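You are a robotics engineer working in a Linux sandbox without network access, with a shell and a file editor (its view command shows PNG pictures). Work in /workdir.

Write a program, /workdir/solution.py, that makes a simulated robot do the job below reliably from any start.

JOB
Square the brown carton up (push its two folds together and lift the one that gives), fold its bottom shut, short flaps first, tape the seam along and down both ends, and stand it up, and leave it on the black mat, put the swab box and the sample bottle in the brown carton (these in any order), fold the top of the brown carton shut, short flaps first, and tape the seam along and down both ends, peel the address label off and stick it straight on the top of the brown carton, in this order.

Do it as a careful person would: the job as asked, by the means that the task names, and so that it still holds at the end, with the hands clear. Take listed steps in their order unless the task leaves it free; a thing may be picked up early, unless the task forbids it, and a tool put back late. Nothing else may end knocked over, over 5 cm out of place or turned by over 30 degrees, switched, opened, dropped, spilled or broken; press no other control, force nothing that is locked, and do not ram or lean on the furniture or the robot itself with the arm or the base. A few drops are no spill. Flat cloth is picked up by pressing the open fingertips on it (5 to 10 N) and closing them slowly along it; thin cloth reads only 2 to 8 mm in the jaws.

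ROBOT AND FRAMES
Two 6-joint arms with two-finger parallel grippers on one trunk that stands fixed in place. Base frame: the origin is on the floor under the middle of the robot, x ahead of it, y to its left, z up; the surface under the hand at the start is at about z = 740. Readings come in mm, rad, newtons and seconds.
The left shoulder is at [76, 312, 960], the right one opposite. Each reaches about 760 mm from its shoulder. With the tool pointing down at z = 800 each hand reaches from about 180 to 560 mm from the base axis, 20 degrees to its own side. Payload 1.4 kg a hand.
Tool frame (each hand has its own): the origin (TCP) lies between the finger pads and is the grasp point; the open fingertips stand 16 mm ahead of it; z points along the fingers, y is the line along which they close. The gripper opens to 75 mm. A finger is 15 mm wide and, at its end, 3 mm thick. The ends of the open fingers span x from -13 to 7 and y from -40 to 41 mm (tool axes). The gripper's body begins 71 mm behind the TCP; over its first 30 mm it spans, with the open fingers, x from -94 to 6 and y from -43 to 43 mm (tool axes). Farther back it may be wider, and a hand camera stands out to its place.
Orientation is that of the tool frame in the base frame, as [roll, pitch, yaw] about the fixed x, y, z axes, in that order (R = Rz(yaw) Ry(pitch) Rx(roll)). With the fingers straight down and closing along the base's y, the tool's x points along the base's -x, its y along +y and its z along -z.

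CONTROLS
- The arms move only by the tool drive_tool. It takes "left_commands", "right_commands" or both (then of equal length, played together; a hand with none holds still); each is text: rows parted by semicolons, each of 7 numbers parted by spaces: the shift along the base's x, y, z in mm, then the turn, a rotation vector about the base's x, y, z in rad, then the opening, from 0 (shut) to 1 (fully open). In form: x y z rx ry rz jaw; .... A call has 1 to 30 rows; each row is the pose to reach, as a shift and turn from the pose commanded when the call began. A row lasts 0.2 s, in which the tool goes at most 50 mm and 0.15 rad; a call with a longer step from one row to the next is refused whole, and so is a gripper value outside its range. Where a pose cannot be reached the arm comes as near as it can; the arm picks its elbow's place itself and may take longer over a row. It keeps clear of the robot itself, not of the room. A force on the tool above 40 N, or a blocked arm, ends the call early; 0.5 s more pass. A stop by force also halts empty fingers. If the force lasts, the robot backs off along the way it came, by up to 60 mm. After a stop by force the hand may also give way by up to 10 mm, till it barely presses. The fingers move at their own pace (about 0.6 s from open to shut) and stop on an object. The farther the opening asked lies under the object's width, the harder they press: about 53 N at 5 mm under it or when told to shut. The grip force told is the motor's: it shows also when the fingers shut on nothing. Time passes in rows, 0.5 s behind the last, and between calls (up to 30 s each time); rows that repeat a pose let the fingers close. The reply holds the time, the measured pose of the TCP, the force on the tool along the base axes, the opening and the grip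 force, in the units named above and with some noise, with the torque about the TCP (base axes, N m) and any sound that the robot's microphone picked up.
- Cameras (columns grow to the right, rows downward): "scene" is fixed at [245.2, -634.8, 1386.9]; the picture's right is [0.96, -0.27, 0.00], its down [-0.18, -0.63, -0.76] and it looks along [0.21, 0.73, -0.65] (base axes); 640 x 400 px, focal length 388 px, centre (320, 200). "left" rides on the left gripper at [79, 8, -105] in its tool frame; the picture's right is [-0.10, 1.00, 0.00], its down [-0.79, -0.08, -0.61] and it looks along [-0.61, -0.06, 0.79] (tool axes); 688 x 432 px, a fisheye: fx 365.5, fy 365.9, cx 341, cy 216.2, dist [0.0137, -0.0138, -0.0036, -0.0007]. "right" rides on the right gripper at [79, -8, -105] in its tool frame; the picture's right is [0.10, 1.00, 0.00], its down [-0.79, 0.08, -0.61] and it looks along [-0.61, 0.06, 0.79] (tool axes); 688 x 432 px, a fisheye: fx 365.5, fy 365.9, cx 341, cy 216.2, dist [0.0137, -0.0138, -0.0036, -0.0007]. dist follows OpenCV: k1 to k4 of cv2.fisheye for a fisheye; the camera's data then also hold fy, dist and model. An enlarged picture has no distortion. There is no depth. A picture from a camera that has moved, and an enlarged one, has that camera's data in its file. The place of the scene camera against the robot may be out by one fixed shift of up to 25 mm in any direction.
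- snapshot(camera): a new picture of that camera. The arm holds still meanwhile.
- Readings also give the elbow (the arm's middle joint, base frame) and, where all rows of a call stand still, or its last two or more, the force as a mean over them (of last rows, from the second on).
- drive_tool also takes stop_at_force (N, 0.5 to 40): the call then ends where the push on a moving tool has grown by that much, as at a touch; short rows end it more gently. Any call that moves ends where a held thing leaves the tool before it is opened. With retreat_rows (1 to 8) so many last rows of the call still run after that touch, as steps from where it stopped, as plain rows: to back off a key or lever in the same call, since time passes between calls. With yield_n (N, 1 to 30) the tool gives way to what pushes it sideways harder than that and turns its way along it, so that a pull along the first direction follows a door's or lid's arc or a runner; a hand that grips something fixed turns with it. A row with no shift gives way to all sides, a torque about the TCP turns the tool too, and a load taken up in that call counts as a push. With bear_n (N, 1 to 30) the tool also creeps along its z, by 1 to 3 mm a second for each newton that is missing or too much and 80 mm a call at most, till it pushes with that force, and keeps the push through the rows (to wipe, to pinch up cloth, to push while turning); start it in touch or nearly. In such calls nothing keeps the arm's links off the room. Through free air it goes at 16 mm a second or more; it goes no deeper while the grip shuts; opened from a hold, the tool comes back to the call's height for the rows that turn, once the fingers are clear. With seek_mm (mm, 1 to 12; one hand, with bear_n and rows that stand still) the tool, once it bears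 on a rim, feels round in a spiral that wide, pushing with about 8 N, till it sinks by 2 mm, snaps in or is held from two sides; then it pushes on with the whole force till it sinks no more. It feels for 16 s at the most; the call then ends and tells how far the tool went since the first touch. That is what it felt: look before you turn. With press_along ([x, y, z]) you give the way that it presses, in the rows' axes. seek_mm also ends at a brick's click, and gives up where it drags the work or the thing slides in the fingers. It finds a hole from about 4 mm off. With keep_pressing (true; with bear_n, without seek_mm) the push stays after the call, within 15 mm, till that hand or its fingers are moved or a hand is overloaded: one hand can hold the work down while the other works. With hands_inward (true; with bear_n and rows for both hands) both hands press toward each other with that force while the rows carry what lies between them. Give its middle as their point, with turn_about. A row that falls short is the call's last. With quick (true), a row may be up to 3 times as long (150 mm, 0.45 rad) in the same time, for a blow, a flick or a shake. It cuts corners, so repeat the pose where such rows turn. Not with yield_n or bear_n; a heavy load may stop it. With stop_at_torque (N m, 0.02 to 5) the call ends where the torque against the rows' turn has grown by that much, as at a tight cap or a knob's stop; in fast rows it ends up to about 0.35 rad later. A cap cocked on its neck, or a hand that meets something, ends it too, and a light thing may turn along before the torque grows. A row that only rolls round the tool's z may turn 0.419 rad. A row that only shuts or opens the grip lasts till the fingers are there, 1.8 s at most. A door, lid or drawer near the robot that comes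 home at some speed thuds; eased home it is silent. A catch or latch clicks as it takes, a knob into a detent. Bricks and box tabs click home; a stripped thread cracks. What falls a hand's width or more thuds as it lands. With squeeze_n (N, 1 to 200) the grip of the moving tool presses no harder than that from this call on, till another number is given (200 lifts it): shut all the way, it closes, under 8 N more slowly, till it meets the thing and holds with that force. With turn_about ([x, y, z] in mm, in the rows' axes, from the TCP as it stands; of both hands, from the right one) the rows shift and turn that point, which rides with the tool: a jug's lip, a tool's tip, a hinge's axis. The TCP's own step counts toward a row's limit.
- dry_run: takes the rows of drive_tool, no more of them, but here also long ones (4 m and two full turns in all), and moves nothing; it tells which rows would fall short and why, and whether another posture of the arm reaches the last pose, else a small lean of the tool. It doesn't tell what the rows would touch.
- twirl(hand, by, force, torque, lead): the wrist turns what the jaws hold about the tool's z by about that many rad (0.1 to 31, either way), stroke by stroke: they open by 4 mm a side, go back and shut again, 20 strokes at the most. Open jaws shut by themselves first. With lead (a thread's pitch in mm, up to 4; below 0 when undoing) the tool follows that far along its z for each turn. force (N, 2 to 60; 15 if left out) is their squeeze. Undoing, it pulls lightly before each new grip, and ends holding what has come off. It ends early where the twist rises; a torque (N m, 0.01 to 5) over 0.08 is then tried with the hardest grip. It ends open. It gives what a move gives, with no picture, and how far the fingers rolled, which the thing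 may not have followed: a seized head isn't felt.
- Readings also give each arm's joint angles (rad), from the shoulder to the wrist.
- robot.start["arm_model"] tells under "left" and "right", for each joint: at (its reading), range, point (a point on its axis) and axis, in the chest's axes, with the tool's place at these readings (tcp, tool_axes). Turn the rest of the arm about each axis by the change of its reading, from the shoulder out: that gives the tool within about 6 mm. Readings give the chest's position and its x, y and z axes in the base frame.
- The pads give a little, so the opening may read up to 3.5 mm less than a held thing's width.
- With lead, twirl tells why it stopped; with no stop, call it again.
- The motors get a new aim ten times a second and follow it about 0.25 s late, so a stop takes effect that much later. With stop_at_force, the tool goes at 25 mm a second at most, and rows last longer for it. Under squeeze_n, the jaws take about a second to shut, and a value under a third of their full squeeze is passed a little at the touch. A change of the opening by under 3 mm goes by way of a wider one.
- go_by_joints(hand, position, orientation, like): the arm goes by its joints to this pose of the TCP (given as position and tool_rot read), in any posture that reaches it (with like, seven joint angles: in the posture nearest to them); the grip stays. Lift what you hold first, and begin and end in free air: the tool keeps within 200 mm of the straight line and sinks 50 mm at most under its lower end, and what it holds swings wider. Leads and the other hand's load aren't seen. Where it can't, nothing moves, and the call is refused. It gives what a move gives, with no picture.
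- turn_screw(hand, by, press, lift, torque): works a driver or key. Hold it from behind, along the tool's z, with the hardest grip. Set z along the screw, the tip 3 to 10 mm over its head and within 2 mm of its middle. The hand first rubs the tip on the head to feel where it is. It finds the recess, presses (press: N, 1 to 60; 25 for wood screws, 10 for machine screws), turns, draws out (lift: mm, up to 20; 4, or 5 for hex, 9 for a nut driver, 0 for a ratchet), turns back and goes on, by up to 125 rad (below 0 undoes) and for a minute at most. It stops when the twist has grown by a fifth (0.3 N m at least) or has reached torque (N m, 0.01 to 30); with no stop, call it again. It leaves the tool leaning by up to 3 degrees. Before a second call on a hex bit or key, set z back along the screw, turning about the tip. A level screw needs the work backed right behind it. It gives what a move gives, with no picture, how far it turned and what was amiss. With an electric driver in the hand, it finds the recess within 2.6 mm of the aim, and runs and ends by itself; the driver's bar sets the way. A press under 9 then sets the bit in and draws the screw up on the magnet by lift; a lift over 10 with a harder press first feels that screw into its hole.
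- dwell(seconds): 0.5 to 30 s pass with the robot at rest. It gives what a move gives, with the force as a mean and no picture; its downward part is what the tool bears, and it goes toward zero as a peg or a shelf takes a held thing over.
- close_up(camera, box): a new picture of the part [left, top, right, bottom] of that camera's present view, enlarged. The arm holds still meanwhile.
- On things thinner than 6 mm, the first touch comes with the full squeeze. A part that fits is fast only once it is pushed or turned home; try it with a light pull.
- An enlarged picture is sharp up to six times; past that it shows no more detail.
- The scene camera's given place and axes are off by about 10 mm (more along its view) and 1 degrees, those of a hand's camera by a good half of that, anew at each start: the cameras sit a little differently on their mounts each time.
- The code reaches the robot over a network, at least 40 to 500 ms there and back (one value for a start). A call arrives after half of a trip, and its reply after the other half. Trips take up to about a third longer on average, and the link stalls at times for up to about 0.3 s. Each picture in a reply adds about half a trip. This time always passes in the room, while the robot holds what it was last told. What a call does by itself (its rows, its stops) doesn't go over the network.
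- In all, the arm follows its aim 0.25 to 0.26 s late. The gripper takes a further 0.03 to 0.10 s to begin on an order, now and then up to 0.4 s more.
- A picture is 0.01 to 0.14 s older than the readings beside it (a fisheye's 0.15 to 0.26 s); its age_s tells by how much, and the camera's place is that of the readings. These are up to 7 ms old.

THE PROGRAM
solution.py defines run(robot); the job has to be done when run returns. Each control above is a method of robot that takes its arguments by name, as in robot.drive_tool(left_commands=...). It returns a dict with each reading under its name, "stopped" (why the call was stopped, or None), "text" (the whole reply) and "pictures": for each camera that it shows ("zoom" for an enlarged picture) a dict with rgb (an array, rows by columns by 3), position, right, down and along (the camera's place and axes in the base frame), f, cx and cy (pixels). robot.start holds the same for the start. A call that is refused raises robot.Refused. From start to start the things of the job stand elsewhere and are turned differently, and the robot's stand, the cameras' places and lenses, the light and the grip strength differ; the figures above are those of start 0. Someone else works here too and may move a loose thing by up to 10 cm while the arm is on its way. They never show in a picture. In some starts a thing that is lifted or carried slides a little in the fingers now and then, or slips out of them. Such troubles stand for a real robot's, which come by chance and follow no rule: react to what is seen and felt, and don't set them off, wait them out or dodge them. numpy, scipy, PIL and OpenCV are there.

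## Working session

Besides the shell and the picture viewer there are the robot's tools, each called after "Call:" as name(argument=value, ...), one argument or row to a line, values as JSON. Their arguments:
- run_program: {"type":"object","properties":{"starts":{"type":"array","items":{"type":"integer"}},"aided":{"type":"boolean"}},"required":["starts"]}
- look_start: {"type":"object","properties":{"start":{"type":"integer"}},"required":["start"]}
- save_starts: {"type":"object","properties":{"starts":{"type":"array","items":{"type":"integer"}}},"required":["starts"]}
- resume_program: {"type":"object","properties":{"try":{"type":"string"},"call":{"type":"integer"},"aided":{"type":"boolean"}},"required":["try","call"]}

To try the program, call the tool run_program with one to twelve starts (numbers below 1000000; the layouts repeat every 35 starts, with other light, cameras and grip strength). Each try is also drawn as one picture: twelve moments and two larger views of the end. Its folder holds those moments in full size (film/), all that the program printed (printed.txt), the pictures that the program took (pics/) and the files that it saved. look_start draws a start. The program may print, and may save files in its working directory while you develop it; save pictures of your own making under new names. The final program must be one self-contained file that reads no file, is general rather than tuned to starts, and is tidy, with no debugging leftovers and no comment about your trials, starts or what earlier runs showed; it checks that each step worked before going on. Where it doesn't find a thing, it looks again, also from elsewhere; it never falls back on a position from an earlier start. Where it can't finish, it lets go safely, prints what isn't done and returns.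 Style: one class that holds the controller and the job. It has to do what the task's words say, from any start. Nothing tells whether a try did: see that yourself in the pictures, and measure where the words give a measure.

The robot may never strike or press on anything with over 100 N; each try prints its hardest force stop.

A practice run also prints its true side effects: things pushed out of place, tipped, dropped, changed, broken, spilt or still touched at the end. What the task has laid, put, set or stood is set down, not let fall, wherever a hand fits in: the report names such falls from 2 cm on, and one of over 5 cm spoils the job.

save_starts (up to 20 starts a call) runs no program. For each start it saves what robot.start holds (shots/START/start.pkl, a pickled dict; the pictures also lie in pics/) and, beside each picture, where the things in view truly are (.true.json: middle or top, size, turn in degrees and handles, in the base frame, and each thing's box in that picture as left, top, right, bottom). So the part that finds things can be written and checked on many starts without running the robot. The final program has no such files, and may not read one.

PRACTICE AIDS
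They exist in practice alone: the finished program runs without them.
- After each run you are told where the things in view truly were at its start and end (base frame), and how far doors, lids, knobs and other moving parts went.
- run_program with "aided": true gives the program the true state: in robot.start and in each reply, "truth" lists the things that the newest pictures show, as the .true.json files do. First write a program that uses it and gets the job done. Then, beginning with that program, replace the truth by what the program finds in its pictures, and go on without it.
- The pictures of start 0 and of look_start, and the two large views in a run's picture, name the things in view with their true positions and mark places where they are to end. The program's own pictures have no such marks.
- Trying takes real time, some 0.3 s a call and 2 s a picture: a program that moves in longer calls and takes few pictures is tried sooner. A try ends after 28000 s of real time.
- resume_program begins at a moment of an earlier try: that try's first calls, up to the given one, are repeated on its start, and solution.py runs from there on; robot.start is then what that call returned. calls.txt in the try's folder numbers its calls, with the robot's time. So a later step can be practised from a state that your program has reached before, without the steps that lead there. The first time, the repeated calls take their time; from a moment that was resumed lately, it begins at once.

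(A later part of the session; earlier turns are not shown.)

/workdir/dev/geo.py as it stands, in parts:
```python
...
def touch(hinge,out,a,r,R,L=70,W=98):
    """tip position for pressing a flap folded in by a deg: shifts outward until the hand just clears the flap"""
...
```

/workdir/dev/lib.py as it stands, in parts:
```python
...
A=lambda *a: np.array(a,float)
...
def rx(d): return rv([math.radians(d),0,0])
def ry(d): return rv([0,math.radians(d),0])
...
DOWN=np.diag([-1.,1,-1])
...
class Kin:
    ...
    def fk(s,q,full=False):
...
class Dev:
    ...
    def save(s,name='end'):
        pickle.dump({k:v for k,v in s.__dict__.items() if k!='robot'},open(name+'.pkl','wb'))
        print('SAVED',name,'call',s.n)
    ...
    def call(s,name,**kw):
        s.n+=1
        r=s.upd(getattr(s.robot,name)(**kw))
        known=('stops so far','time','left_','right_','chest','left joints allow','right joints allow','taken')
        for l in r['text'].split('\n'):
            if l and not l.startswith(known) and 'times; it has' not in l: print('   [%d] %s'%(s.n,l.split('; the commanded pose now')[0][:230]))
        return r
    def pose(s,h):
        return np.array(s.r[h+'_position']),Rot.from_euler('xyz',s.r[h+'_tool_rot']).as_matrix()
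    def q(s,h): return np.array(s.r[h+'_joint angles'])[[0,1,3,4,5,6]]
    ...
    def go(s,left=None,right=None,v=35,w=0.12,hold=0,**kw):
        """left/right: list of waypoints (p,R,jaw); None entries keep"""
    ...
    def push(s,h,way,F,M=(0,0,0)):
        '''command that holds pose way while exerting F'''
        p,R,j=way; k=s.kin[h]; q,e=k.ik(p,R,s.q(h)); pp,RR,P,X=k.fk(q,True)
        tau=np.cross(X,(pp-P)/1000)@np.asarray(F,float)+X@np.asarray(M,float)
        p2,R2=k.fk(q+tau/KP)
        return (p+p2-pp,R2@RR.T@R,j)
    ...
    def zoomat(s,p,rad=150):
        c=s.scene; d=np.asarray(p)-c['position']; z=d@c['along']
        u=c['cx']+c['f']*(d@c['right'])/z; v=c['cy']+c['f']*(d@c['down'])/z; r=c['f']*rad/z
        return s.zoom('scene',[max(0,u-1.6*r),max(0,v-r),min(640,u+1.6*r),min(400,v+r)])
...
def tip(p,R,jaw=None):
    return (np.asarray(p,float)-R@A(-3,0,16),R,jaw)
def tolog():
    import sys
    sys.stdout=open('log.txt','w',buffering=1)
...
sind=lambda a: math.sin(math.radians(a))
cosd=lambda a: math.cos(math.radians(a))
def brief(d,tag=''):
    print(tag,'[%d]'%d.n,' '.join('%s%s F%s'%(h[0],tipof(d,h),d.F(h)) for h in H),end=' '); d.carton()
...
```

View /workdir/view/a.png

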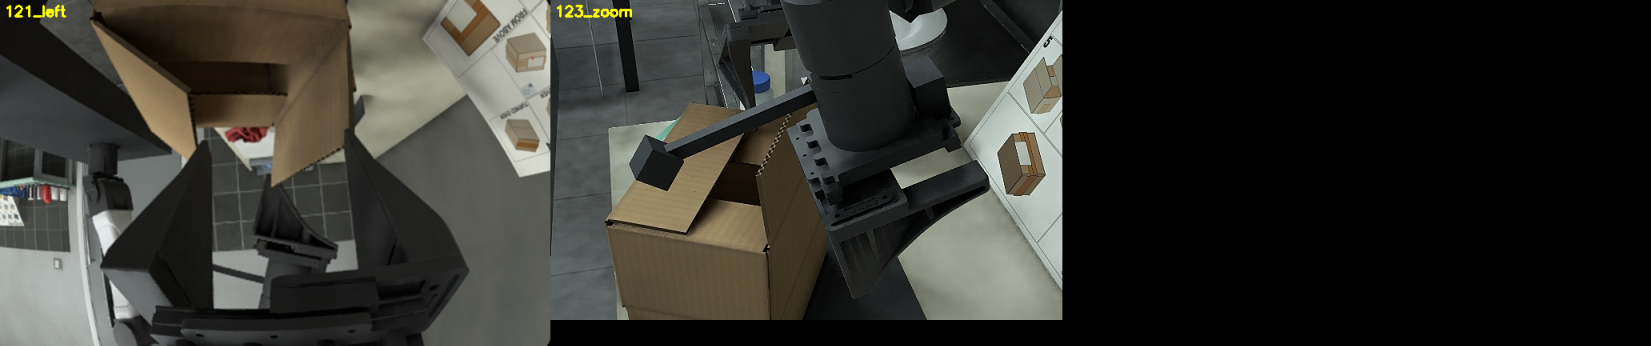

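```bash
cd /workdir; cat dev/lib.py; cat dev/geo.py; cat last; cat solution.py; ls runs
```

```text
import numpy as np, math, pickle, os, cv2
from scipy.spatial.transform import Rotation as Rot
np.set_printoptions(precision=1,suppress=True,linewidth=170)
A=lambda *a: np.array(a,float)
def unit(v):
    v=np.asarray(v,float); return v/np.linalg.norm(v)
def rv(v): return Rot.from_rotvec(np.asarray(v,float)).as_matrix()
def logR(R): return Rot.from_matrix(R).as_rotvec()
def rx(d): return rv([math.radians(d),0,0])
def ry(d): return rv([0,math.radians(d),0])
def rz(d): return rv([0,0,math.radians(d)])
DOWN=np.diag([-1.,1,-1])
def frame(z,x=None,y=None):
    z=unit(z)
    if x is not None:
        x=np.asarray(x,float); x=unit(x-z*(x@z)); y=np.cross(z,x)
    else:
        y=np.asarray(y,float); y=unit(y-z*(y@z)); x=np.cross(y,z)
    return np.c_[x,y,z]
H=('left','right')
KP=A(300,350,350,14,13,8)
class Kin:
    def __init__(s,m,chest=A(0,0,960)):
        k=[0,1,3,4,5,6]
        s.at=np.array(m['at'])[k]; s.lim=np.array(m['range'])[k]
        s.pt=np.array(m['point'])[k]+chest; s.ax=np.array([unit(m['axis'][i]) for i in k])
        s.tcp=np.array(m['tcp'])+chest
        s.R=Rot.from_matrix(np.array(m['tool_axes']).T).as_matrix()
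    def fk(s,q,full=False):
        R=np.eye(3);t=np.zeros(3);P=[];X=[]
        for i in range(6):
            P.append(R@s.pt[i]+t);X.append(R@s.ax[i])
            a=s.ax[i];th=q[i]-s.at[i]
            K=np.array([[0,-a[2],a[1]],[a[2],0,-a[0]],[-a[1],a[0],0]])
            Q=np.eye(3)+math.sin(th)*K+(1-math.cos(th))*K@K
            t=t+R@(s.pt[i]-Q@s.pt[i]);R=R@Q
        p=R@s.tcp+t;R=R@s.R
        if full: return p,R,np.array(P),np.array(X)
        return p,R
    def ik(s,p,R,q0=None,n=60):
        q=np.array(s.at if q0 is None else q0,float)
        for _ in range(n):
            pp,RR,P,X=s.fk(q,True)
            e=np.r_[p-pp,200*logR(R@RR.T)]
            if np.linalg.norm(e)<0.2:break
            J=np.r_[np.cross(X,pp-P).T,200*X.T]
            d=np.linalg.solve(J.T@J+100*np.eye(6),J.T@e)
            d*=min(1,0.4/(np.abs(d).max()+1e-9))
            q=np.clip(q+d,s.lim[:,0],s.lim[:,1])
        return q,np.linalg.norm(e)
    def margin(s,q): return np.minimum(q-s.lim[:,0],s.lim[:,1]-q)
class Dev:
    def __init__(s,robot,state=None):
        s.robot=robot; s.r=dict(robot.start); s.n=0; s.T={}
        if state:
            d=pickle.load(open(state,'rb')); s.__dict__.update(d)
        else:
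            s.kin={h:Kin(robot.start['arm_model'][h]) for h in H}
            s.scene={k:v for k,v in robot.start['pictures']['scene'].items() if k!='rgb'}
            s.cmd={h:s.pose(h) for h in H}; s.jaw={h:1.0 for h in H}
        s.upd(robot.start)
    def save(s,name='end'):
        pickle.dump({k:v for k,v in s.__dict__.items() if k!='robot'},open(name+'.pkl','wb'))
        print('SAVED',name,'call',s.n)
    def upd(s,r):
        for k,v in r.items():
            if k not in('pictures',): s.r[k]=v
        s.seen=set()
        for t in r.get('truth',[]) or []:
            s.T[t['name']]=t; s.seen.add(t['name'])
        return r
    def call(s,name,**kw):
        s.n+=1
        r=s.upd(getattr(s.robot,name)(**kw))
        known=('stops so far','time','left_','right_','chest','left joints allow','right joints allow','taken')
        for l in r['text'].split('\n'):
            if l and not l.startswith(known) and 'times; it has' not in l: print('   [%d] %s'%(s.n,l.split('; the commanded pose now')[0][:230]))
        return r
    def pose(s,h):
        return np.array(s.r[h+'_position']),Rot.from_euler('xyz',s.r[h+'_tool_rot']).as_matrix()
    def q(s,h): return np.array(s.r[h+'_joint angles'])[[0,1,3,4,5,6]]
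    def F(s,h): return np.array(s.r[h+'_ft_force'])
    def show(s,h,tag=''):
        p,R=s.pose(h)
        with open('data.pkl','ab') as f: pickle.dump((h,s.cmd[h],s.q(h),s.F(h),np.array(s.r[h+'_ft_torque']),s.kin[h],(p,R)),f)
        print('%s[%d t%.1f] %s p%s lag%s dR%s F%s M%s w%.1f g%.0f q%s'%(tag,s.n,s.r['time'],h[0],p,p-s.cmd[h][0],np.degrees(logR(R@s.cmd[h][1].T)),s.F(h),np.round(s.r[h+'_ft_torque'],2).tolist(),s.r[h+'_width'],s.r[h+'_gripper_force'],np.round(s.q(h),2).tolist()))
    def go(s,left=None,right=None,v=35,w=0.12,hold=0,**kw):
        """left/right: list of waypoints (p,R,jaw); None entries keep"""
        way={h:x for h,x in(('left',left),('right',right)) if x is not None}
        for h in way:
            if isinstance(way[h],tuple): way[h]=[way[h]]
        N=max(len(x) for x in way.values())
        rows={h:[] for h in way}; cur={h:(s.cmd[h][0],s.cmd[h][1],s.jaw[h]) for h in way}
        for i in range(N):
            nxt={};n=1
            for h in way:
                x=way[h][min(i,len(way[h])-1)]; x=tuple(x)+(None,)*(3-len(x))
                nxt[h]=tuple(cur[h][k] if x[k] is None else (np.asarray(x[k],float) if k<2 else x[k]) for k in range(3))
                n=max(n,math.ceil(np.linalg.norm(nxt[h][0]-cur[h][0])/v-1e-6),math.ceil(np.linalg.norm(logR(nxt[h][1]@cur[h][1].T))/w-1e-6))
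            for h in way:
                d=logR(nxt[h][1]@cur[h][1].T)
                for k in range(1,n+1):
                    f=k/n
                    rows[h].append((cur[h][0]+f*(nxt[h][0]-cur[h][0]),rv(f*d)@cur[h][1],cur[h][2]+f*(nxt[h][2]-cur[h][2])))
            cur=nxt
        for h in way: rows[h]+= [rows[h][-1]]*hold
        M=len(rows[h]); i=0
        while i<M:
            j=min(M,i+30)
            for h in way:
                for k in range(i,j):
                    if np.linalg.norm(logR(rows[h][k][1]@s.cmd[h][1].T))>2.9: j=k;break
            a={}
            for h in way:
                p0,R0=s.cmd[h]
                a[h+'_commands']=';'.join('%.2f %.2f %.2f %.4f %.4f %.4f %.3f'%(*(p-p0),*logR(R@R0.T),jw) for p,R,jw in rows[h][i:j])
            r=s.call('drive_tool',**a,**kw)
            for h in way:
                s.cmd[h]=rows[h][j-1][:2]; s.jaw[h]=rows[h][j-1][2]
            if 'out of reach' in r['text'] and not r['stopped']: r['stopped']='reach'
            if r['stopped']=='reach' and getattr(s,'strict',1): raise RuntimeError('reach')
            if r['stopped']:
                pass
                for h in way: s.cmd[h]=s.pose(h)
                return r
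            i=j
        return r
    def push(s,h,way,F,M=(0,0,0)):
        '''command that holds pose way while exerting F'''
        p,R,j=way; k=s.kin[h]; q,e=k.ik(p,R,s.q(h)); pp,RR,P,X=k.fk(q,True)
        tau=np.cross(X,(pp-P)/1000)@np.asarray(F,float)+X@np.asarray(M,float)
        p2,R2=k.fk(q+tau/KP)
        return (p+p2-pp,R2@RR.T@R,j)
    def snap(s,cam='scene'):
        return s.call('snapshot',camera=cam)['pictures'][cam]
    def zoom(s,cam,box):
        return s.call('close_up',camera=cam,box=[int(b) for b in box])['pictures']['zoom']
    def zoomat(s,p,rad=150):
        c=s.scene; d=np.asarray(p)-c['position']; z=d@c['along']
        u=c['cx']+c['f']*(d@c['right'])/z; v=c['cy']+c['f']*(d@c['down'])/z; r=c['f']*rad/z
        return s.zoom('scene',[max(0,u-1.6*r),max(0,v-r),min(640,u+1.6*r),min(400,v+r)])
    def carton(s,tag=''):
        o=[]
        for n,t in s.T.items():
            if n.startswith('brown carton ') and 'now' in t:
                w=n.split()[2:]; o.append(''.join(x[0] for x in w).upper()+('=' if n in s.seen else '~')+'%d'%t['now'])
        t=s.T.get('brown carton')
        print(tag,'carton',(t['centre'],t['yaw'],t['tilt'],'' if 'brown carton' in s.seen else 'OLD') if t else None,' '.join(sorted(o)))
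    def thing(s,n):
        print(n,{k:v for k,v in s.T.get(n,{}).items() if k not in('name','box')},'' if n in s.seen else 'OLD')

def tip(p,R,jaw=None):
    return (np.asarray(p,float)-R@A(-3,0,16),R,jaw)
def tolog():
    import sys
    sys.stdout=open('log.txt','w',buffering=1)
def hz(d,h,p,rad):
    pp,R=d.pose(h); s=1 if h=='left' else -1
    c=dict(position=pp+R@A(79,8*s,-105),right=R@A(-.1*s,1,0),down=R@A(-.79,-.08*s,-.61),along=R@A(-.61,-.06*s,.79),f=365.5,cx=341,cy=216)
    v=np.asarray(p)-c['position']; x,y,z=v@c['right'],v@c['down'],v@c['along']
    r=math.hypot(x,y); th=math.atan2(r,z); u=c['cx']+c['f']*th*x/r; w=c['cy']+c['f']*th*y/r; k=c['f']*rad/np.linalg.norm(v)
    d.zoom(h,[max(0,u-k),max(0,w-k),min(688,u+k),min(432,w+k)])
def ang(d): return d.T['brown carton left wall']['now']
def tipof(d,h):
    p,R=d.pose(h); return p+R@A(-3,0,16)
sind=lambda a: math.sin(math.radians(a))
cosd=lambda a: math.cos(math.radians(a))
def brief(d,tag=''):
    print(tag,'[%d]'%d.n,' '.join('%s%s F%s'%(h[0],tipof(d,h),d.F(h)) for h in H),end=' '); d.carton()
GRIP=A(-75,-17,-3); ROLLER=A(141,-50,0)
def gun(P,G,jaw=0): return (np.asarray(P,float)+G@(GRIP-ROLLER),G@DOWN,jaw)
def roller(d,h='right'):
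    p,R=d.pose(h); G=R@DOWN.T; return p-G@(GRIP-ROLLER)
def other(d,skip=('brown carton','black mat','swab','sample','green','blue','red tea')):
    for n,t in d.T.items():
        if n in d.seen and not n.startswith(skip): print('   T',n,{k:v for k,v in t.items() if k not in('name','box','size','handles')})
Z=A(0,0,1)
def Gof(beta,phi):
    T=A(cosd(beta),sind(beta),0); gx=T*cosd(phi)-Z*sind(phi); gy=-T*sind(phi)-Z*cosd(phi)
    return np.c_[gx,gy,np.cross(gx,gy)]
GRIP2=A(-52,-17,-3); FL=rz(180)@DOWN; COM=A(10,-5,0)
def gun2(d,P,G,F=(0,0,0),h='right'):
    F=np.asarray(F,float); W=A(0,0,4.3)
    return d.push(h,(np.asarray(P,float)+G@(GRIP2-ROLLER),G@FL,0),W+F,np.cross(G@(ROLLER-GRIP2)/1000,F)+np.cross(G@(COM-GRIP2)/1000,W))
def roller2(d,h='right'):
    p,R=d.pose(h); G=R@FL.T; return p-G@(GRIP2-ROLLER)
def lookat(d,h,target,pos,up=None):
    """tool pose whose camera sits at pos and looks at target, best joint margin"""
    s=1 if h=='left' else -1
    C=np.c_[A(-.1*s,1,0),A(-.79,-.08*s,-.61),A(-.61,-.06*s,.79)]; C=Rot.from_matrix(C).as_matrix()
    a=unit(np.asarray(target,float)-pos); best=None; k=d.kin[h]
    for pitch in (8,20):
      for roll in range(0,360,20):
        W=frame(a,x=np.cross(a,A(.01,.02,1)))@rz(roll)@rx(-pitch); R=W@C.T; p=np.asarray(pos,float)-R@A(79,8*s,-105)
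        q,e=k.ik(p,R,d.q(h),30); m=k.margin(q).min()-.15*np.abs(q-d.q(h)).max() if e<1 else -9
        if best is None or m>best[0]: best=(m,p,R)
    return best[1],best[2],None
def gunway(d,P,G,F=(0,0,0),h='right'):
    P0,G0,F0=getattr(d,'gs',None) or (roller2(d,h),d.pose(h)[1]@FL.T,np.zeros(3))
    r=logR(G@G0.T); n=max(1,int(np.ceil(np.linalg.norm(r)/.1))); F=np.asarray(F,float); P=np.asarray(P,float)
    d.gs=(P,G,F)
    return [gun2(d,P0+(P-P0)*f,rv(r*f)@G0,F0+(F-F0)*f,h) for f in np.arange(1,n+1)/n]
SG={'left':1,'right':-1}
def pinch(d,C,half,pit,F,yaw=0,tilt=58):
    Y=rz(yaw)@A(0,1,0); o={}
    for h,s in SG.items():
        R=rz(yaw)@ry(-pit)@rx(-s*tilt)@DOWN
        o[h]=d.push(h,tip(C+s*Y*half,R,0),-s*Y*F)
    return o
def both(d,L,**k): return d.go(left=[x['left'] for x in L],right=[x['right'] for x in L],**k)
import sys; sys.path.insert(0,'/workdir/dev')
from lib import *
K=pickle.load(open('/workdir/runs/018_start3/gun.pkl','rb'))['kin']
def hand(jaw=0):
    S=[]
    for s in(1,-1):
        for z,x0,x1,t in((14,-3,6,1.5),(6,-10,6,2),(-2,-17,6,2.5),(-12,-25,6,3.5),(-24,-33,4,5.5),(-38,-44,2,8),(-52,-75,0,11)):
            for x in np.linspace(x0,x1,int((x1-x0)/max(7,t*1.5))+2): S.append((x,s*(jaw*37.5+t),z,t))
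    for x in np.linspace(-81,-3,5):
        for y in np.linspace(-29,29,4): S.append((x,y,-76,15))
    for z in(-105,-130,-155): S.append((-40,0,z,30))
    S.append((-78,0,-100,16))
    for x in(0,15,30,45,60,75): S.append((x,0,-125,7))
    S.append((93,0,-122,18))
    return np.array(S,float)
HS={}
def body(k,q,jaw=0):
    p,R,P,X=k.fk(q,True); j=round(jaw,1)
    if j not in HS: HS[j]=hand(j)
    h=HS[j]; S=[np.c_[p+h[:,:3]@R.T,h[:,3]]]
    W=p+R@A(-44,0,-185)
    for a,b,r,n in((P[1],P[2],42,6),(P[2],P[3],40,8),(P[3],W,34,3),(W,W+X[4]*70,33,3)):
        S.append(np.c_[np.linspace(a,b,n),np.full(n,r)])
    return np.vstack(S)
def gunballs(P,G):
    S=[(141,-50,z,12.5) for z in(-15,0,15)]+[(125,-30,z,7) for z in(-20,0,20)]+[(x,-17,0,17) for x in range(-140,-30,20)]
    S+=[(37+30*cosd(a),7.5+30*sind(a),0,31) for a in range(0,360,45)]+[(105,-30,0,22)]
    S=np.array(S,float); return np.c_[P+(S[:,:3]-ROLLER)@G.T,S[:,3]]
def gap(a,b): return (np.linalg.norm(a[:,None,:3]-b[None,:,:3],axis=2)-a[:,None,3]-b[None,:,3]).min()
def boxgap(S,c,half,R=np.eye(3)):
    d=np.abs((S[:,:3]-c)@R)-half
    return (np.linalg.norm(np.maximum(d,0),axis=1)+np.minimum(d.max(1),0)-S[:,3]).min()
def solve(h,p,R,q0=None):
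    k=K[h]; o=(-9,None)
    for s in ([q0] if q0 is not None else [])+[A(0,.5,1.6,.5,a,0) for a in(1.57,.8,2.3)]:
        q,e=k.ik(p,R,s,40); m=k.margin(q).min() if e<1 else -e/200
        if m>o[0]: o=(m,q)
        if m>0: break
    return o
def rack(S,M): return boxgap(S,A(M[0]+355,M[1]+680,1000),A(300,300,1000))
def plat(S): return boxgap(S[:-20],A(0,0,840),A(168,440,28))
H0=hand(0)
def touch(hinge,out,a,r,R,L=70,W=98):
    """tip position for pressing a flap folded in by a deg: shifts outward until the hand just clears the flap"""
    u=-out*sind(a)+Z*cosd(a); n=out*cosd(a)+Z*sind(a); B=np.c_[u,n,np.cross(u,n)]
    for off in np.arange(0,60,.5):
        t=hinge+u*r+n*off; p=t-R@A(1.5,0,16)
        S=np.c_[p+H0[:,:3]@R.T,H0[:,3]]
        if boxgap(S,hinge+u*L/2,A(L/2,1.75,W),B)>=0: break
    return p,off
#!/bin/bash
# show log of last run; montage of its pictures in view/a.png
R=$(ls -d /workdir/runs/* | sort -V | tail -1); echo $R
cat $R/log.txt | cut -c1-${W:-200} | tail -${N:-90}
P=$(ls $R/pics/*.png 2>/dev/null| grep -v '/000_' | tail -${K:-9})
[ -z "$P" ] && echo NO PICS; [ -n "$P" ] && python3 /workdir/dev/mont.py a ${C:-3} ${S:-0.8} $P
exit 0
import sys; sys.path.insert(0,'/workdir/dev')
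from geo import *
def run(robot):
    tolog()
    d=Dev(robot,'/workdir/runs/029_start3/short.pkl')
    C=A(420,-19.5,914.5)
    RS={'right':ry(-15)@rx(35)@DOWN,'left':ry(-45)@rx(-20)@DOWN}
    def lf(a,F,off=0,r=42):
        o={}
        for h,side in(('left',-1),('right',1)):
            n=A(side*cosd(a),0,sind(a))
            p,_=touch(C+A(side*71.5,0,0),A(side,0,0),a,r,RS[h])
            o[h]=d.push(h,(p+n*off,RS[h],0),-n*F)
        return o
    d.go(left=[tip(C+A(-35,70,95),ry(-20)@rx(-30)@DOWN),tip(C+A(-95,60,95),RS['left']),lf(0,0,20)['left']],right=[tip(C+A(-35,-70,95),ry(-15)@rx(35)@DOWN),tip(C+A(105,0,90),RS['right']),lf(0,0,18)['right']])
    both(d,[lf(0,0)],v=6); brief(d)
    for a in (20,40,60,75,90):
        both(d,[lf(a-10,7),lf(a,7)],v=7,hold=2); brief(d,a)
    d.call('dwell',seconds=6); brief(d); d.save('long')
    both(d,[lf(a,0,3) for a in(75,60,45,35)],v=7,hold=2); brief(d,'back')
    o=lf(35,0,3)
    d.go(right=[(o['right'][0]+A(0,0,45),None,0),(A(400,-200,980),ry(-15)@DOWN,1)],left=[(o['left'][0]+A(-10,20,45),None,0)]); brief(d)
    RH=rz(-90)@ry(-45)@DOWN
    d.go(left=[tip(C+A(0,70,70),RH,.9)],hold=2); brief(d); d.snap('left')
    d.go(left=[tip(C+A(0,70,3),RH,.9),d.push('left',tip(C+A(0,70,3),RH,.9),(0,0,-18))],v=8,hold=2); brief(d); d.zoomat(C,150)
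    d.save('held')
002_start1
004_start12
005_start3
006_start3
007_start3
008_start3
009_start3
010_start3
011_start3
012_start3
013_start3
014_start3
015_start3
016_start3
017_start3
018_start3
019_start3
020_start3
021_start3
022_start3
023_start3
024_start3
025_start3
026_start3
027_start3
028_start3
029_start3
030_start3
031_start3
```

```bash
cd /workdir; ls shots/3 shots/3/pics start0 start0/pics view | head -100; cat runs/031_start3/log.txt | cut -c1-220; cat shots/3/pics/000_scene.true.json | head -c 5000
```

```text
shots/3:
pics
start.pkl

shots/3/pics:
000_left.json
000_left.png
000_left.true.json
000_right.json
000_right.png
000_right.true.json
000_scene.json
000_scene.png
000_scene.true.json

start0:
pics

start0/pics:
000_left.json
000_left.png
000_right.json
000_right.png
000_scene.json
000_scene.png

view:
a.png
scene0.png
scene1.png
scene2.png
 [76] l[343.5 -16.4 957.9] F[-1.6  1.4 -0.4] r[513.7 -19.3 956. ] F[5.  2.4 1.6]  carton ([348.0, -17.0, 863.0], -89.0, 90, '') BBF=0 BTF=0 BW=92 FBF=0 FTF=4 LBF=97 LTF=1 LW=87 RBF=98 RTF=0 RW=87
20 [77] l[362.7 -14.4 957.9] F[-6.9  2.6  2. ] r[487.3 -22.6 952.9] F[ 6.   0.  -1.3]  carton ([346.0, -15.0, 863.0], -92.0, 90, '') BBF=15 BTF=0 BW=92 FBF=16 FTF=4 LBF=97 LTF=1 LW=87 RBF=98 RTF=0 RW=87
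40 [78] l[376.4 -14.7 949.3] F[-6.2  0.8  4.5] r[482.4 -22.3 950.9] F[ 8.3 -1.4  5.6]  carton ([343.0, -15.0, 863.0], -92.0, 90, '') BBF=18 BTF=-1 BW=92 FBF=36 FTF=6 LBF=97 LTF=1 LW=87 RBF=98 RTF=0 RW=87
60 [79] l[384.4 -14.9 939.1] F[-4.4  0.1  6.5] r[479.3 -21.3 946.2] F[ 7.1 -2.4 10.4]  carton ([342.0, -14.0, 863.0], -92.0, 90, '') BBF=21 BTF=-2 BW=92 FBF=54 FTF=7 LBF=97 LTF=1 LW=87 RBF=98 RTF=0 RW=87
75 [80] l[386.8 -15.3 928.2] F[-3.4  0.2  7.3] r[478.5 -19.3 938.5] F[ 6.5 -2.6 10.9]  carton ([339.0, -14.0, 863.0], -92.0, 90, '') BBF=23 BTF=-5 BW=92 FBF=70 FTF=9 LBF=97 LTF=1 LW=87 RBF=97 RTF=0 RW=87
90 [81] l[384.8 -15.2 915.9] F[-1.4 -0.2  5.7] r[473.1 -20.3 922.2] F[5.5 0.1 6.8]  carton ([325.0, -14.0, 860.0], -92.0, 88, '') BBF=20 BTF=-1 BW=92 FBF=87 FTF=18 LBF=97 LTF=1 LW=87 RBF=97 RTF=0 RW=87
 [82] l[384.8 -13.7 914.5] F[-0.6 -0.2  4.1] r[461.8 -25.6 915.8] F[ 1.4 -1.3  3.7]  carton ([310.0, -10.0, 859.0], -97.0, 88, '') BBF=14 BTF=-1 BW=92 FBF=90 FTF=18 LBF=97 LTF=1 LW=87 RBF=97 RTF=0 RW=87
SAVED long call 82
back [83] l[370.5 -18.1 955.1] F[ 1.2 -1.4  0. ] r[481.3 -19.  956.1] F[-3.  -0.6 -0.7]  carton ([300.0, -3.0, 863.0], -100.0, 90, '') BBF=9 BTF=0 BW=92 FBF=49 FTF=8 LBF=97 LTF=1 LW=87 RBF=97 RTF=0 RW=87
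 [84] l[359.6   2.  997.2] F[-0.3 -0.4 -0.7] r[ 408.1 -199.7  965.5] F[4.9 2.1 0.5]  carton ([298.0, -3.0, 863.0], -103.0, 90, '') BBF=9 BTF~0 BW=92 FBF=49 FTF=8 LBF=97 LTF=1 LW=87 RBF=97 RTF=0 RW=87
 [85] l[417.5  53.4 983.1] F[-2.   0.9 -1.4] r[ 406.8 -200.3  964.9] F[1.9 0.4 0.4]  carton ([302.0, 0.0, 863.0], -105.0, 90, '') BBF=8 BTF=0 BW=92 FBF=49 FTF~8 LBF=97 LTF=1 LW=87 RBF=97 RTF=0 RW=87
 [87] l[417.2  58.8 908.3] F[ 2.3 -1.1 12.7] r[ 406.7 -200.3  964.8] F[1.4 1.  0.3]  carton ([280.0, 32.0, 862.0], -117.0, 89, '') BBF=5 BTF=0 BW=90 FBF=91 FTF=13 LBF=101 LTF=1 LW=90 RBF=99 RTF=0 RW=90
SAVED held call 88
{"time_s": 0.0, "things": [{"name": "brown carton", "centre": [380.0, 70.0, 744.0], "size": [200.0, 101.0, 4.0], "yaw": -90.0, "tilt": 0, "foot_top_z": [742.0, 745.0]}, {"name": "black mat", "top": [385.0, 0.0, 742.0], "size": [390.0, 290.0], "yaw": -90.0}, {"name": "swab box", "centre": [307.0, 259.0, 760.0], "size": [105.0, 45.0, 40.0], "yaw": 50.0, "tilt": 0, "foot_top_z": [740.0, 780.0], "box": [225, 174, 268, 213]}, {"name": "brown carton inside", "top": [335.0, 70.0, 815.0], "size": [188.0, 128.0], "yaw": -90.0}, {"name": "sample bottle", "centre": [425.0, 329.0, 777.0], "size": [46.0, 46.0, 74.0], "yaw": 29.0, "tilt": 0, "foot_top_z": [740.0, 814.0], "box": [282, 148, 301, 181]}, {"name": "address label", "centre": [540.0, 275.0, 815.0], "size": [76.0, 114.0, 0.0], "yaw": -90.0, "tilt": 0, "foot_top_z": [814.0, 816.0], "box": [316, 146, 371, 168]}, {"name": "brown carton back bottom flap", "centre": [294.0, -70.0, 753.0], "handles": [[266.0, -102.0, 753.0]], "moves": "turns", "axis": [0.0, -1.0, 0.0], "pivot": [329.0, -70.0, 753.0], "now": 0.0, "shut_open": [90.0, 0.0], "box": [233, 260, 286, 354]}, {"name": "brown carton front bottom flap", "centre": [294.0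, 70.0, 744.0], "handles": [[266.0, 102.0, 744.0]], "moves": "turns", "axis": [0.0, 1.0, 0.0], "pivot": [329.0, 70.0, 744.0], "now": 0.0, "shut_open": [90.0, 0.0], "box": [229, 224, 269, 266]}, {"name": "brown carton right bottom flap", "centre": [298.0, -100.0, 746.0], "handles": [[270.0, -78.0, 745.0]], "moves": "turns", "axis": [0.0, 1.0, -0.03], "pivot": [333.0, -100.0, 746.0], "now": -0.0, "shut_open": [90.0, 0.0], "box": [244, 345, 286, 355]}, {"name": "brown carton left bottom flap", "centre": [298.0, 100.0, 750.0], "handles": [[270.0, 78.0, 751.0]], "moves": "turns", "axis": [0.0, -1.0, 0.03], "pivot": [333.0, 100.0, 750.0], "now": 0.0, "shut_open": [90.0, 0.0], "box": [230, 218, 271, 265]}, {"name": "brown carton back wall", "centre": [380.0, -70.0, 753.0], "moves": "turns", "axis": [-1.0, 0.0, 0.0], "pivot": [380.0, -170.0, 751.0], "now": 178.0, "shut_open": [90.0, 0.0], "box": [269, 251, 349, 347]}, {"name": "brown carton right wall", "centre": [380.0, -100.0, 746.0], "moves": "turns", "axis": [-1.0, 0.0, 0.0], "pivot": [380.0, -30.0, 745.0], "now": 2.0, "shut_open": [90.0, 0.0], "box": [288, 336, 347, 348]}, {"name": "brown carton left wall", "centre": [380.0, 100.0, 750.0], "moves": "turns", "axis": [-1.0, 0.0, 0.0], "pivot": [380.0, 30.0, 751.0], "now": 2.0, "shut_open": [90.0, 0.0], "box": [263, 211, 319, 259]}, {"name": "brown carton back top flap", "centre": [466.0, -70.0, 753.0], "handles": [[494.0, -70.0, 753.0]], "moves": "turns", "axis": [0.0, 1.0, 0.0], "pivot": [431.0, -70.0, 753.0], "now": 0.0, "shut_open": [90.0, 0.0], "box": [321, 247, 390, 333]}, {"name": "brown carton left top flap", "centre": [462.0, 100.0, 750.0], "handles": [[490.0, 100.0, 750.0]], "moves": "turns", "axis": [0.0, 1.0, -0.03], "pivot": [427.0, 100.0, 750.0], "now": 0.0, "shut_open":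 [90.0, 0.0], "box": [305, 208, 353, 251]}, {"name": "brown carton right top flap", "centre": [462.0, -100.0, 746.0], "handles": [[490.0, -100.0, 746.0]], "moves": "turns", "axis": [0.0, -1.0, 0.03], "pivot": [427.0, -100.0, 746.0], "now": -0.0, "shut_open": [90.0, 0.0], "box": [349, 326, 387, 335]}]}
```

View /workdir/start0/pics/000_scene.png

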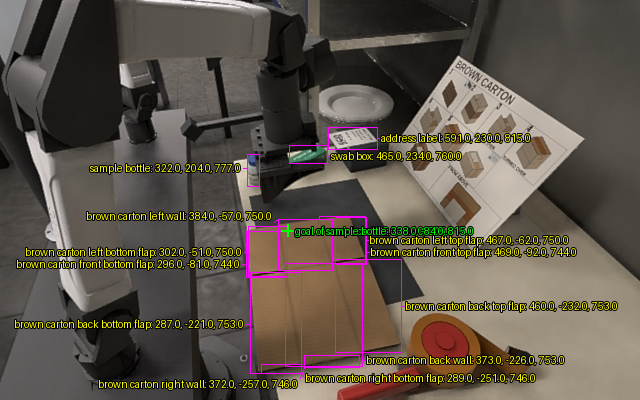

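```bash
cd /workdir; cat >> dev/lib.py <<'E'
def wristF(d,h,pt=A(0,0,16)):
    """force of the tool on its surroundings, at a point, from the wrist joints' torques (lateral part only)"""
    k=d.kin[h]; pp,RR,P,X=k.fk(d.q(h),True)
    tau=np.cross(X,(pp-P)/1000)@d.F(h)+X@np.array(d.r[h+'_ft_torque'])
    J=np.cross(X,(pp+RR@pt-P)/1000); w=1/A(1.2,1.2,1.2,.12,.12,.1)
    return np.linalg.lstsq(J*w[:,None],tau*w,rcond=None)[0]
E
cat > solution.py <<'E'
import sys; sys.path.insert(0,'/workdir/dev')
from geo import *
def run(robot):
    tolog()
    d=Dev(robot,'/workdir/runs/029_start3/short.pkl')
    C=A(420,-19.5,914.5); r=54
    RS={'right':ry(-15)@rx(38)@DOWN,'left':ry(-45)@rx(-25)@DOWN}
    SD={'left':-1,'right':1}
    tab={h:np.array([touch(C+A(s*71.5,0,0),A(s,0,0),a,r,RS[h])[0] for a in range(0,101,5)]) for h,s in SD.items()}
    def at(h,a): return A(*[np.interp(a,np.arange(0,101,5),tab[h][:,k]) for k in range(3)])
    def nrm(h,a): return A(SD[h]*cosd(a),0,sind(a))
    def lf(h,a,F,off=0): return d.push(h,(at(h,a)+nrm(h,a)*off,RS[h],0),-nrm(h,a)*F)
    def meas(h):
        p,R=d.pose(h); p=p+R@A(1.5,0,16)-RS[h]@A(1.5,0,16)
        aa=np.arange(0,100); return aa[np.argmin([np.linalg.norm(at(h,a)-p) for a in aa])]
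    d.go(left=[tip(C+A(-35,70,95),ry(-20)@rx(-30)@DOWN),tip(C+A(-95,60,95),RS['left']),lf('left',0,0,20)],right=[tip(C+A(-35,-70,95),ry(-15)@rx(35)@DOWN),tip(C+A(105,0,90),RS['right']),lf('right',0,0,18)])
    d.go(v=6,**{h:lf(h,0,0) for h in H}); brief(d)
    F={h:2. for h in H}; a=0
    for i in range(22):
        m={h:meas(h) for h in H}
        for h in H: F[h]=float(np.clip(F[h]+.15*(a-m[h]),0,14))
        if min(m.values())>=87: break
        a=min(90,min(m.values())+12)
        d.go(v=7,hold=1,**{h:lf(h,a,F[h]) for h in H})
        print('a',a,[meas(h) for h in H],np.round(list(F.values()),1),[wristF(d,h) for h in H]); brief(d)
    d.zoomat(C,150)
    d.call('dwell',seconds=6); brief(d); d.save('long')
E
```

```text
(no output)
```

Call:
resume_program(
  try="runs/029_start3",
  call=74,
  aided=true,
)

```text
start 3: the program ran to its end; ended at 284 s after 15 calls; force stops 0; side effects: lab carton back bottom is still touched; lab carton front bottom is still touched; picture: runs/032_start3/film.png
truly, at the start (base frame, mm): brown carton middle [380.0, 70.0, 744.0], turned -90.0 degrees; black mat top [385.0, 0.0, 742.0], turned -90.0 degrees; swab box middle [307.0, 259.0, 760.0], turned 50.0 degrees; brown carton inside top [335.0, 70.0, 815.0], turned -90.0 degrees; sample bottle middle [425.0, 329.0, 777.0], turned 29.0 degrees; address label middle [540.0, 275.0, 815.0], turned -90.0 degrees; brown carton back bottom flap middle [294.0, -70.0, 753.0], turned to 0.0 degrees (shut 90.0, open 0.0); brown carton front bottom flap middle [294.0, 70.0, 744.0], turned to 0.0 degrees (shut 90.0, open 0.0); brown carton right bottom flap middle [298.0, -100.0, 746.0], turned to -0.0 degrees (shut 90.0, open 0.0); brown carton left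 bottom flap middle [298.0, 100.0, 750.0], turned to 0.0 degrees (shut 90.0, open 0.0); brown carton back wall middle [380.0, -70.0, 753.0], turned to 178.0 degrees (shut 90.0, open 0.0); brown carton right wall middle [380.0, -100.0, 746.0], turned to 2.0 degrees (shut 90.0, open 0.0); brown carton left wall middle [380.0, 100.0, 750.0], turned to 2.0 degrees (shut 90.0, open 0.0); brown carton back top flap middle [466.0, -70.0, 753.0], turned to 0.0 degrees (shut 90.0, open 0.0); brown carton left top flap middle [462.0, 100.0, 750.0], turned to 0.0 degrees (shut 90.0, open 0.0); brown carton right top flap middle [462.0, -100.0, 746.0], turned to -0.0 degrees (shut 90.0, open 0.0)
truly, at the end (base frame, mm): brown carton middle [346.0, -18.0, 863.0], turned -90.0 degrees; swab box middle [307.0, 261.0, 760.0], turned 49.0 degrees; brown carton inside top [418.0, -18.0, 908.0], turned -90.0 degrees; sample bottle middle [425.0, 329.0, 777.0], turned 29.0 degrees; address label middle [540.0, 275.0, 815.0], turned -90.0 degrees; brown carton front bottom flap middle [381.0, -18.0, 921.0], turned to 78.5 degrees (shut 90.0, open 0.0); brown carton back bottom flap middle [454.0, -24.0, 914.0], turned to 90.5 degrees (shut 90.0, open 0.0); brown carton right bottom flap middle [419.0, -88.0, 905.0], turned to 97.9 degrees (shut 90.0, open 0.0); brown carton left bottom flap middle [416.0, 45.0, 906.0], turned to 97.2 degrees (shut 90.0, open 0.0); brown carton back wall middle [489.0, -24.0, 863.0], turned to 92.6 degrees (shut 90.0, open 0.0); brown carton right wall middle [417.0, -123.0, 863.0], turned to 87.4 degrees (shut 90.0, open 0.0); brown carton left wall middle [418.0, 81.0, 863.0], turned to 87.4 degrees (shut 90.0, open 0.0); brown carton back top flap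 middle [490.0, -24.0, 777.0], turned to -0.3 degrees (shut 90.0, open 0.0); brown carton front top flap middle [349.0, -18.0, 777.0], turned to 4.7 degrees (shut 90.0, open 0.0); brown carton right top flap middle [417.0, -123.0, 781.0], turned to 0.3 degrees (shut 90.0, open 0.0); brown carton left top flap middle [418.0, 80.0, 781.0], turned to 1.1 degrees (shut 90.0, open 0.0)
truly, parts that move: brown carton back bottom flap turns from 90 (shut) to 0 (open) degrees: 0 at the start, 0 to 90.5 on the way, 90.5 at the end; brown carton front bottom flap turns from 90 (shut) to 0 (open) degrees: 0 at the start, 0 to 78.5 on the way, 78.5 at the end; brown carton right bottom flap turns from 90 (shut) to 0 (open) degrees: -0 at the start, -0 to 98 on the way, 97.9 at the end; brown carton left bottom flap turns from 90 (shut) to 0 (open) degrees: 0 at the start, 0 to 97.3 on the way, 97.2 at the end; brown carton back wall turns from 90 (shut) to 0 (open) degrees: 178 at the start, 92.4 to 178 on the way, 92.6 at the end; brown carton right wall turns from 90 (shut) to 0 (open) degrees: 2 at the start, 2 to 87.6 on the way, 87.4 at the end; brown carton left wall turns from 90 (shut) to 0 (open) degrees: 2 at the start, 2 to 87.6 on the way, 87.4 at the end; brown carton back top flap turns from 90 (shut) to 0 (open) degrees: 0 at the start, -1.8 to 0 on the way, -0.3 at the end
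```

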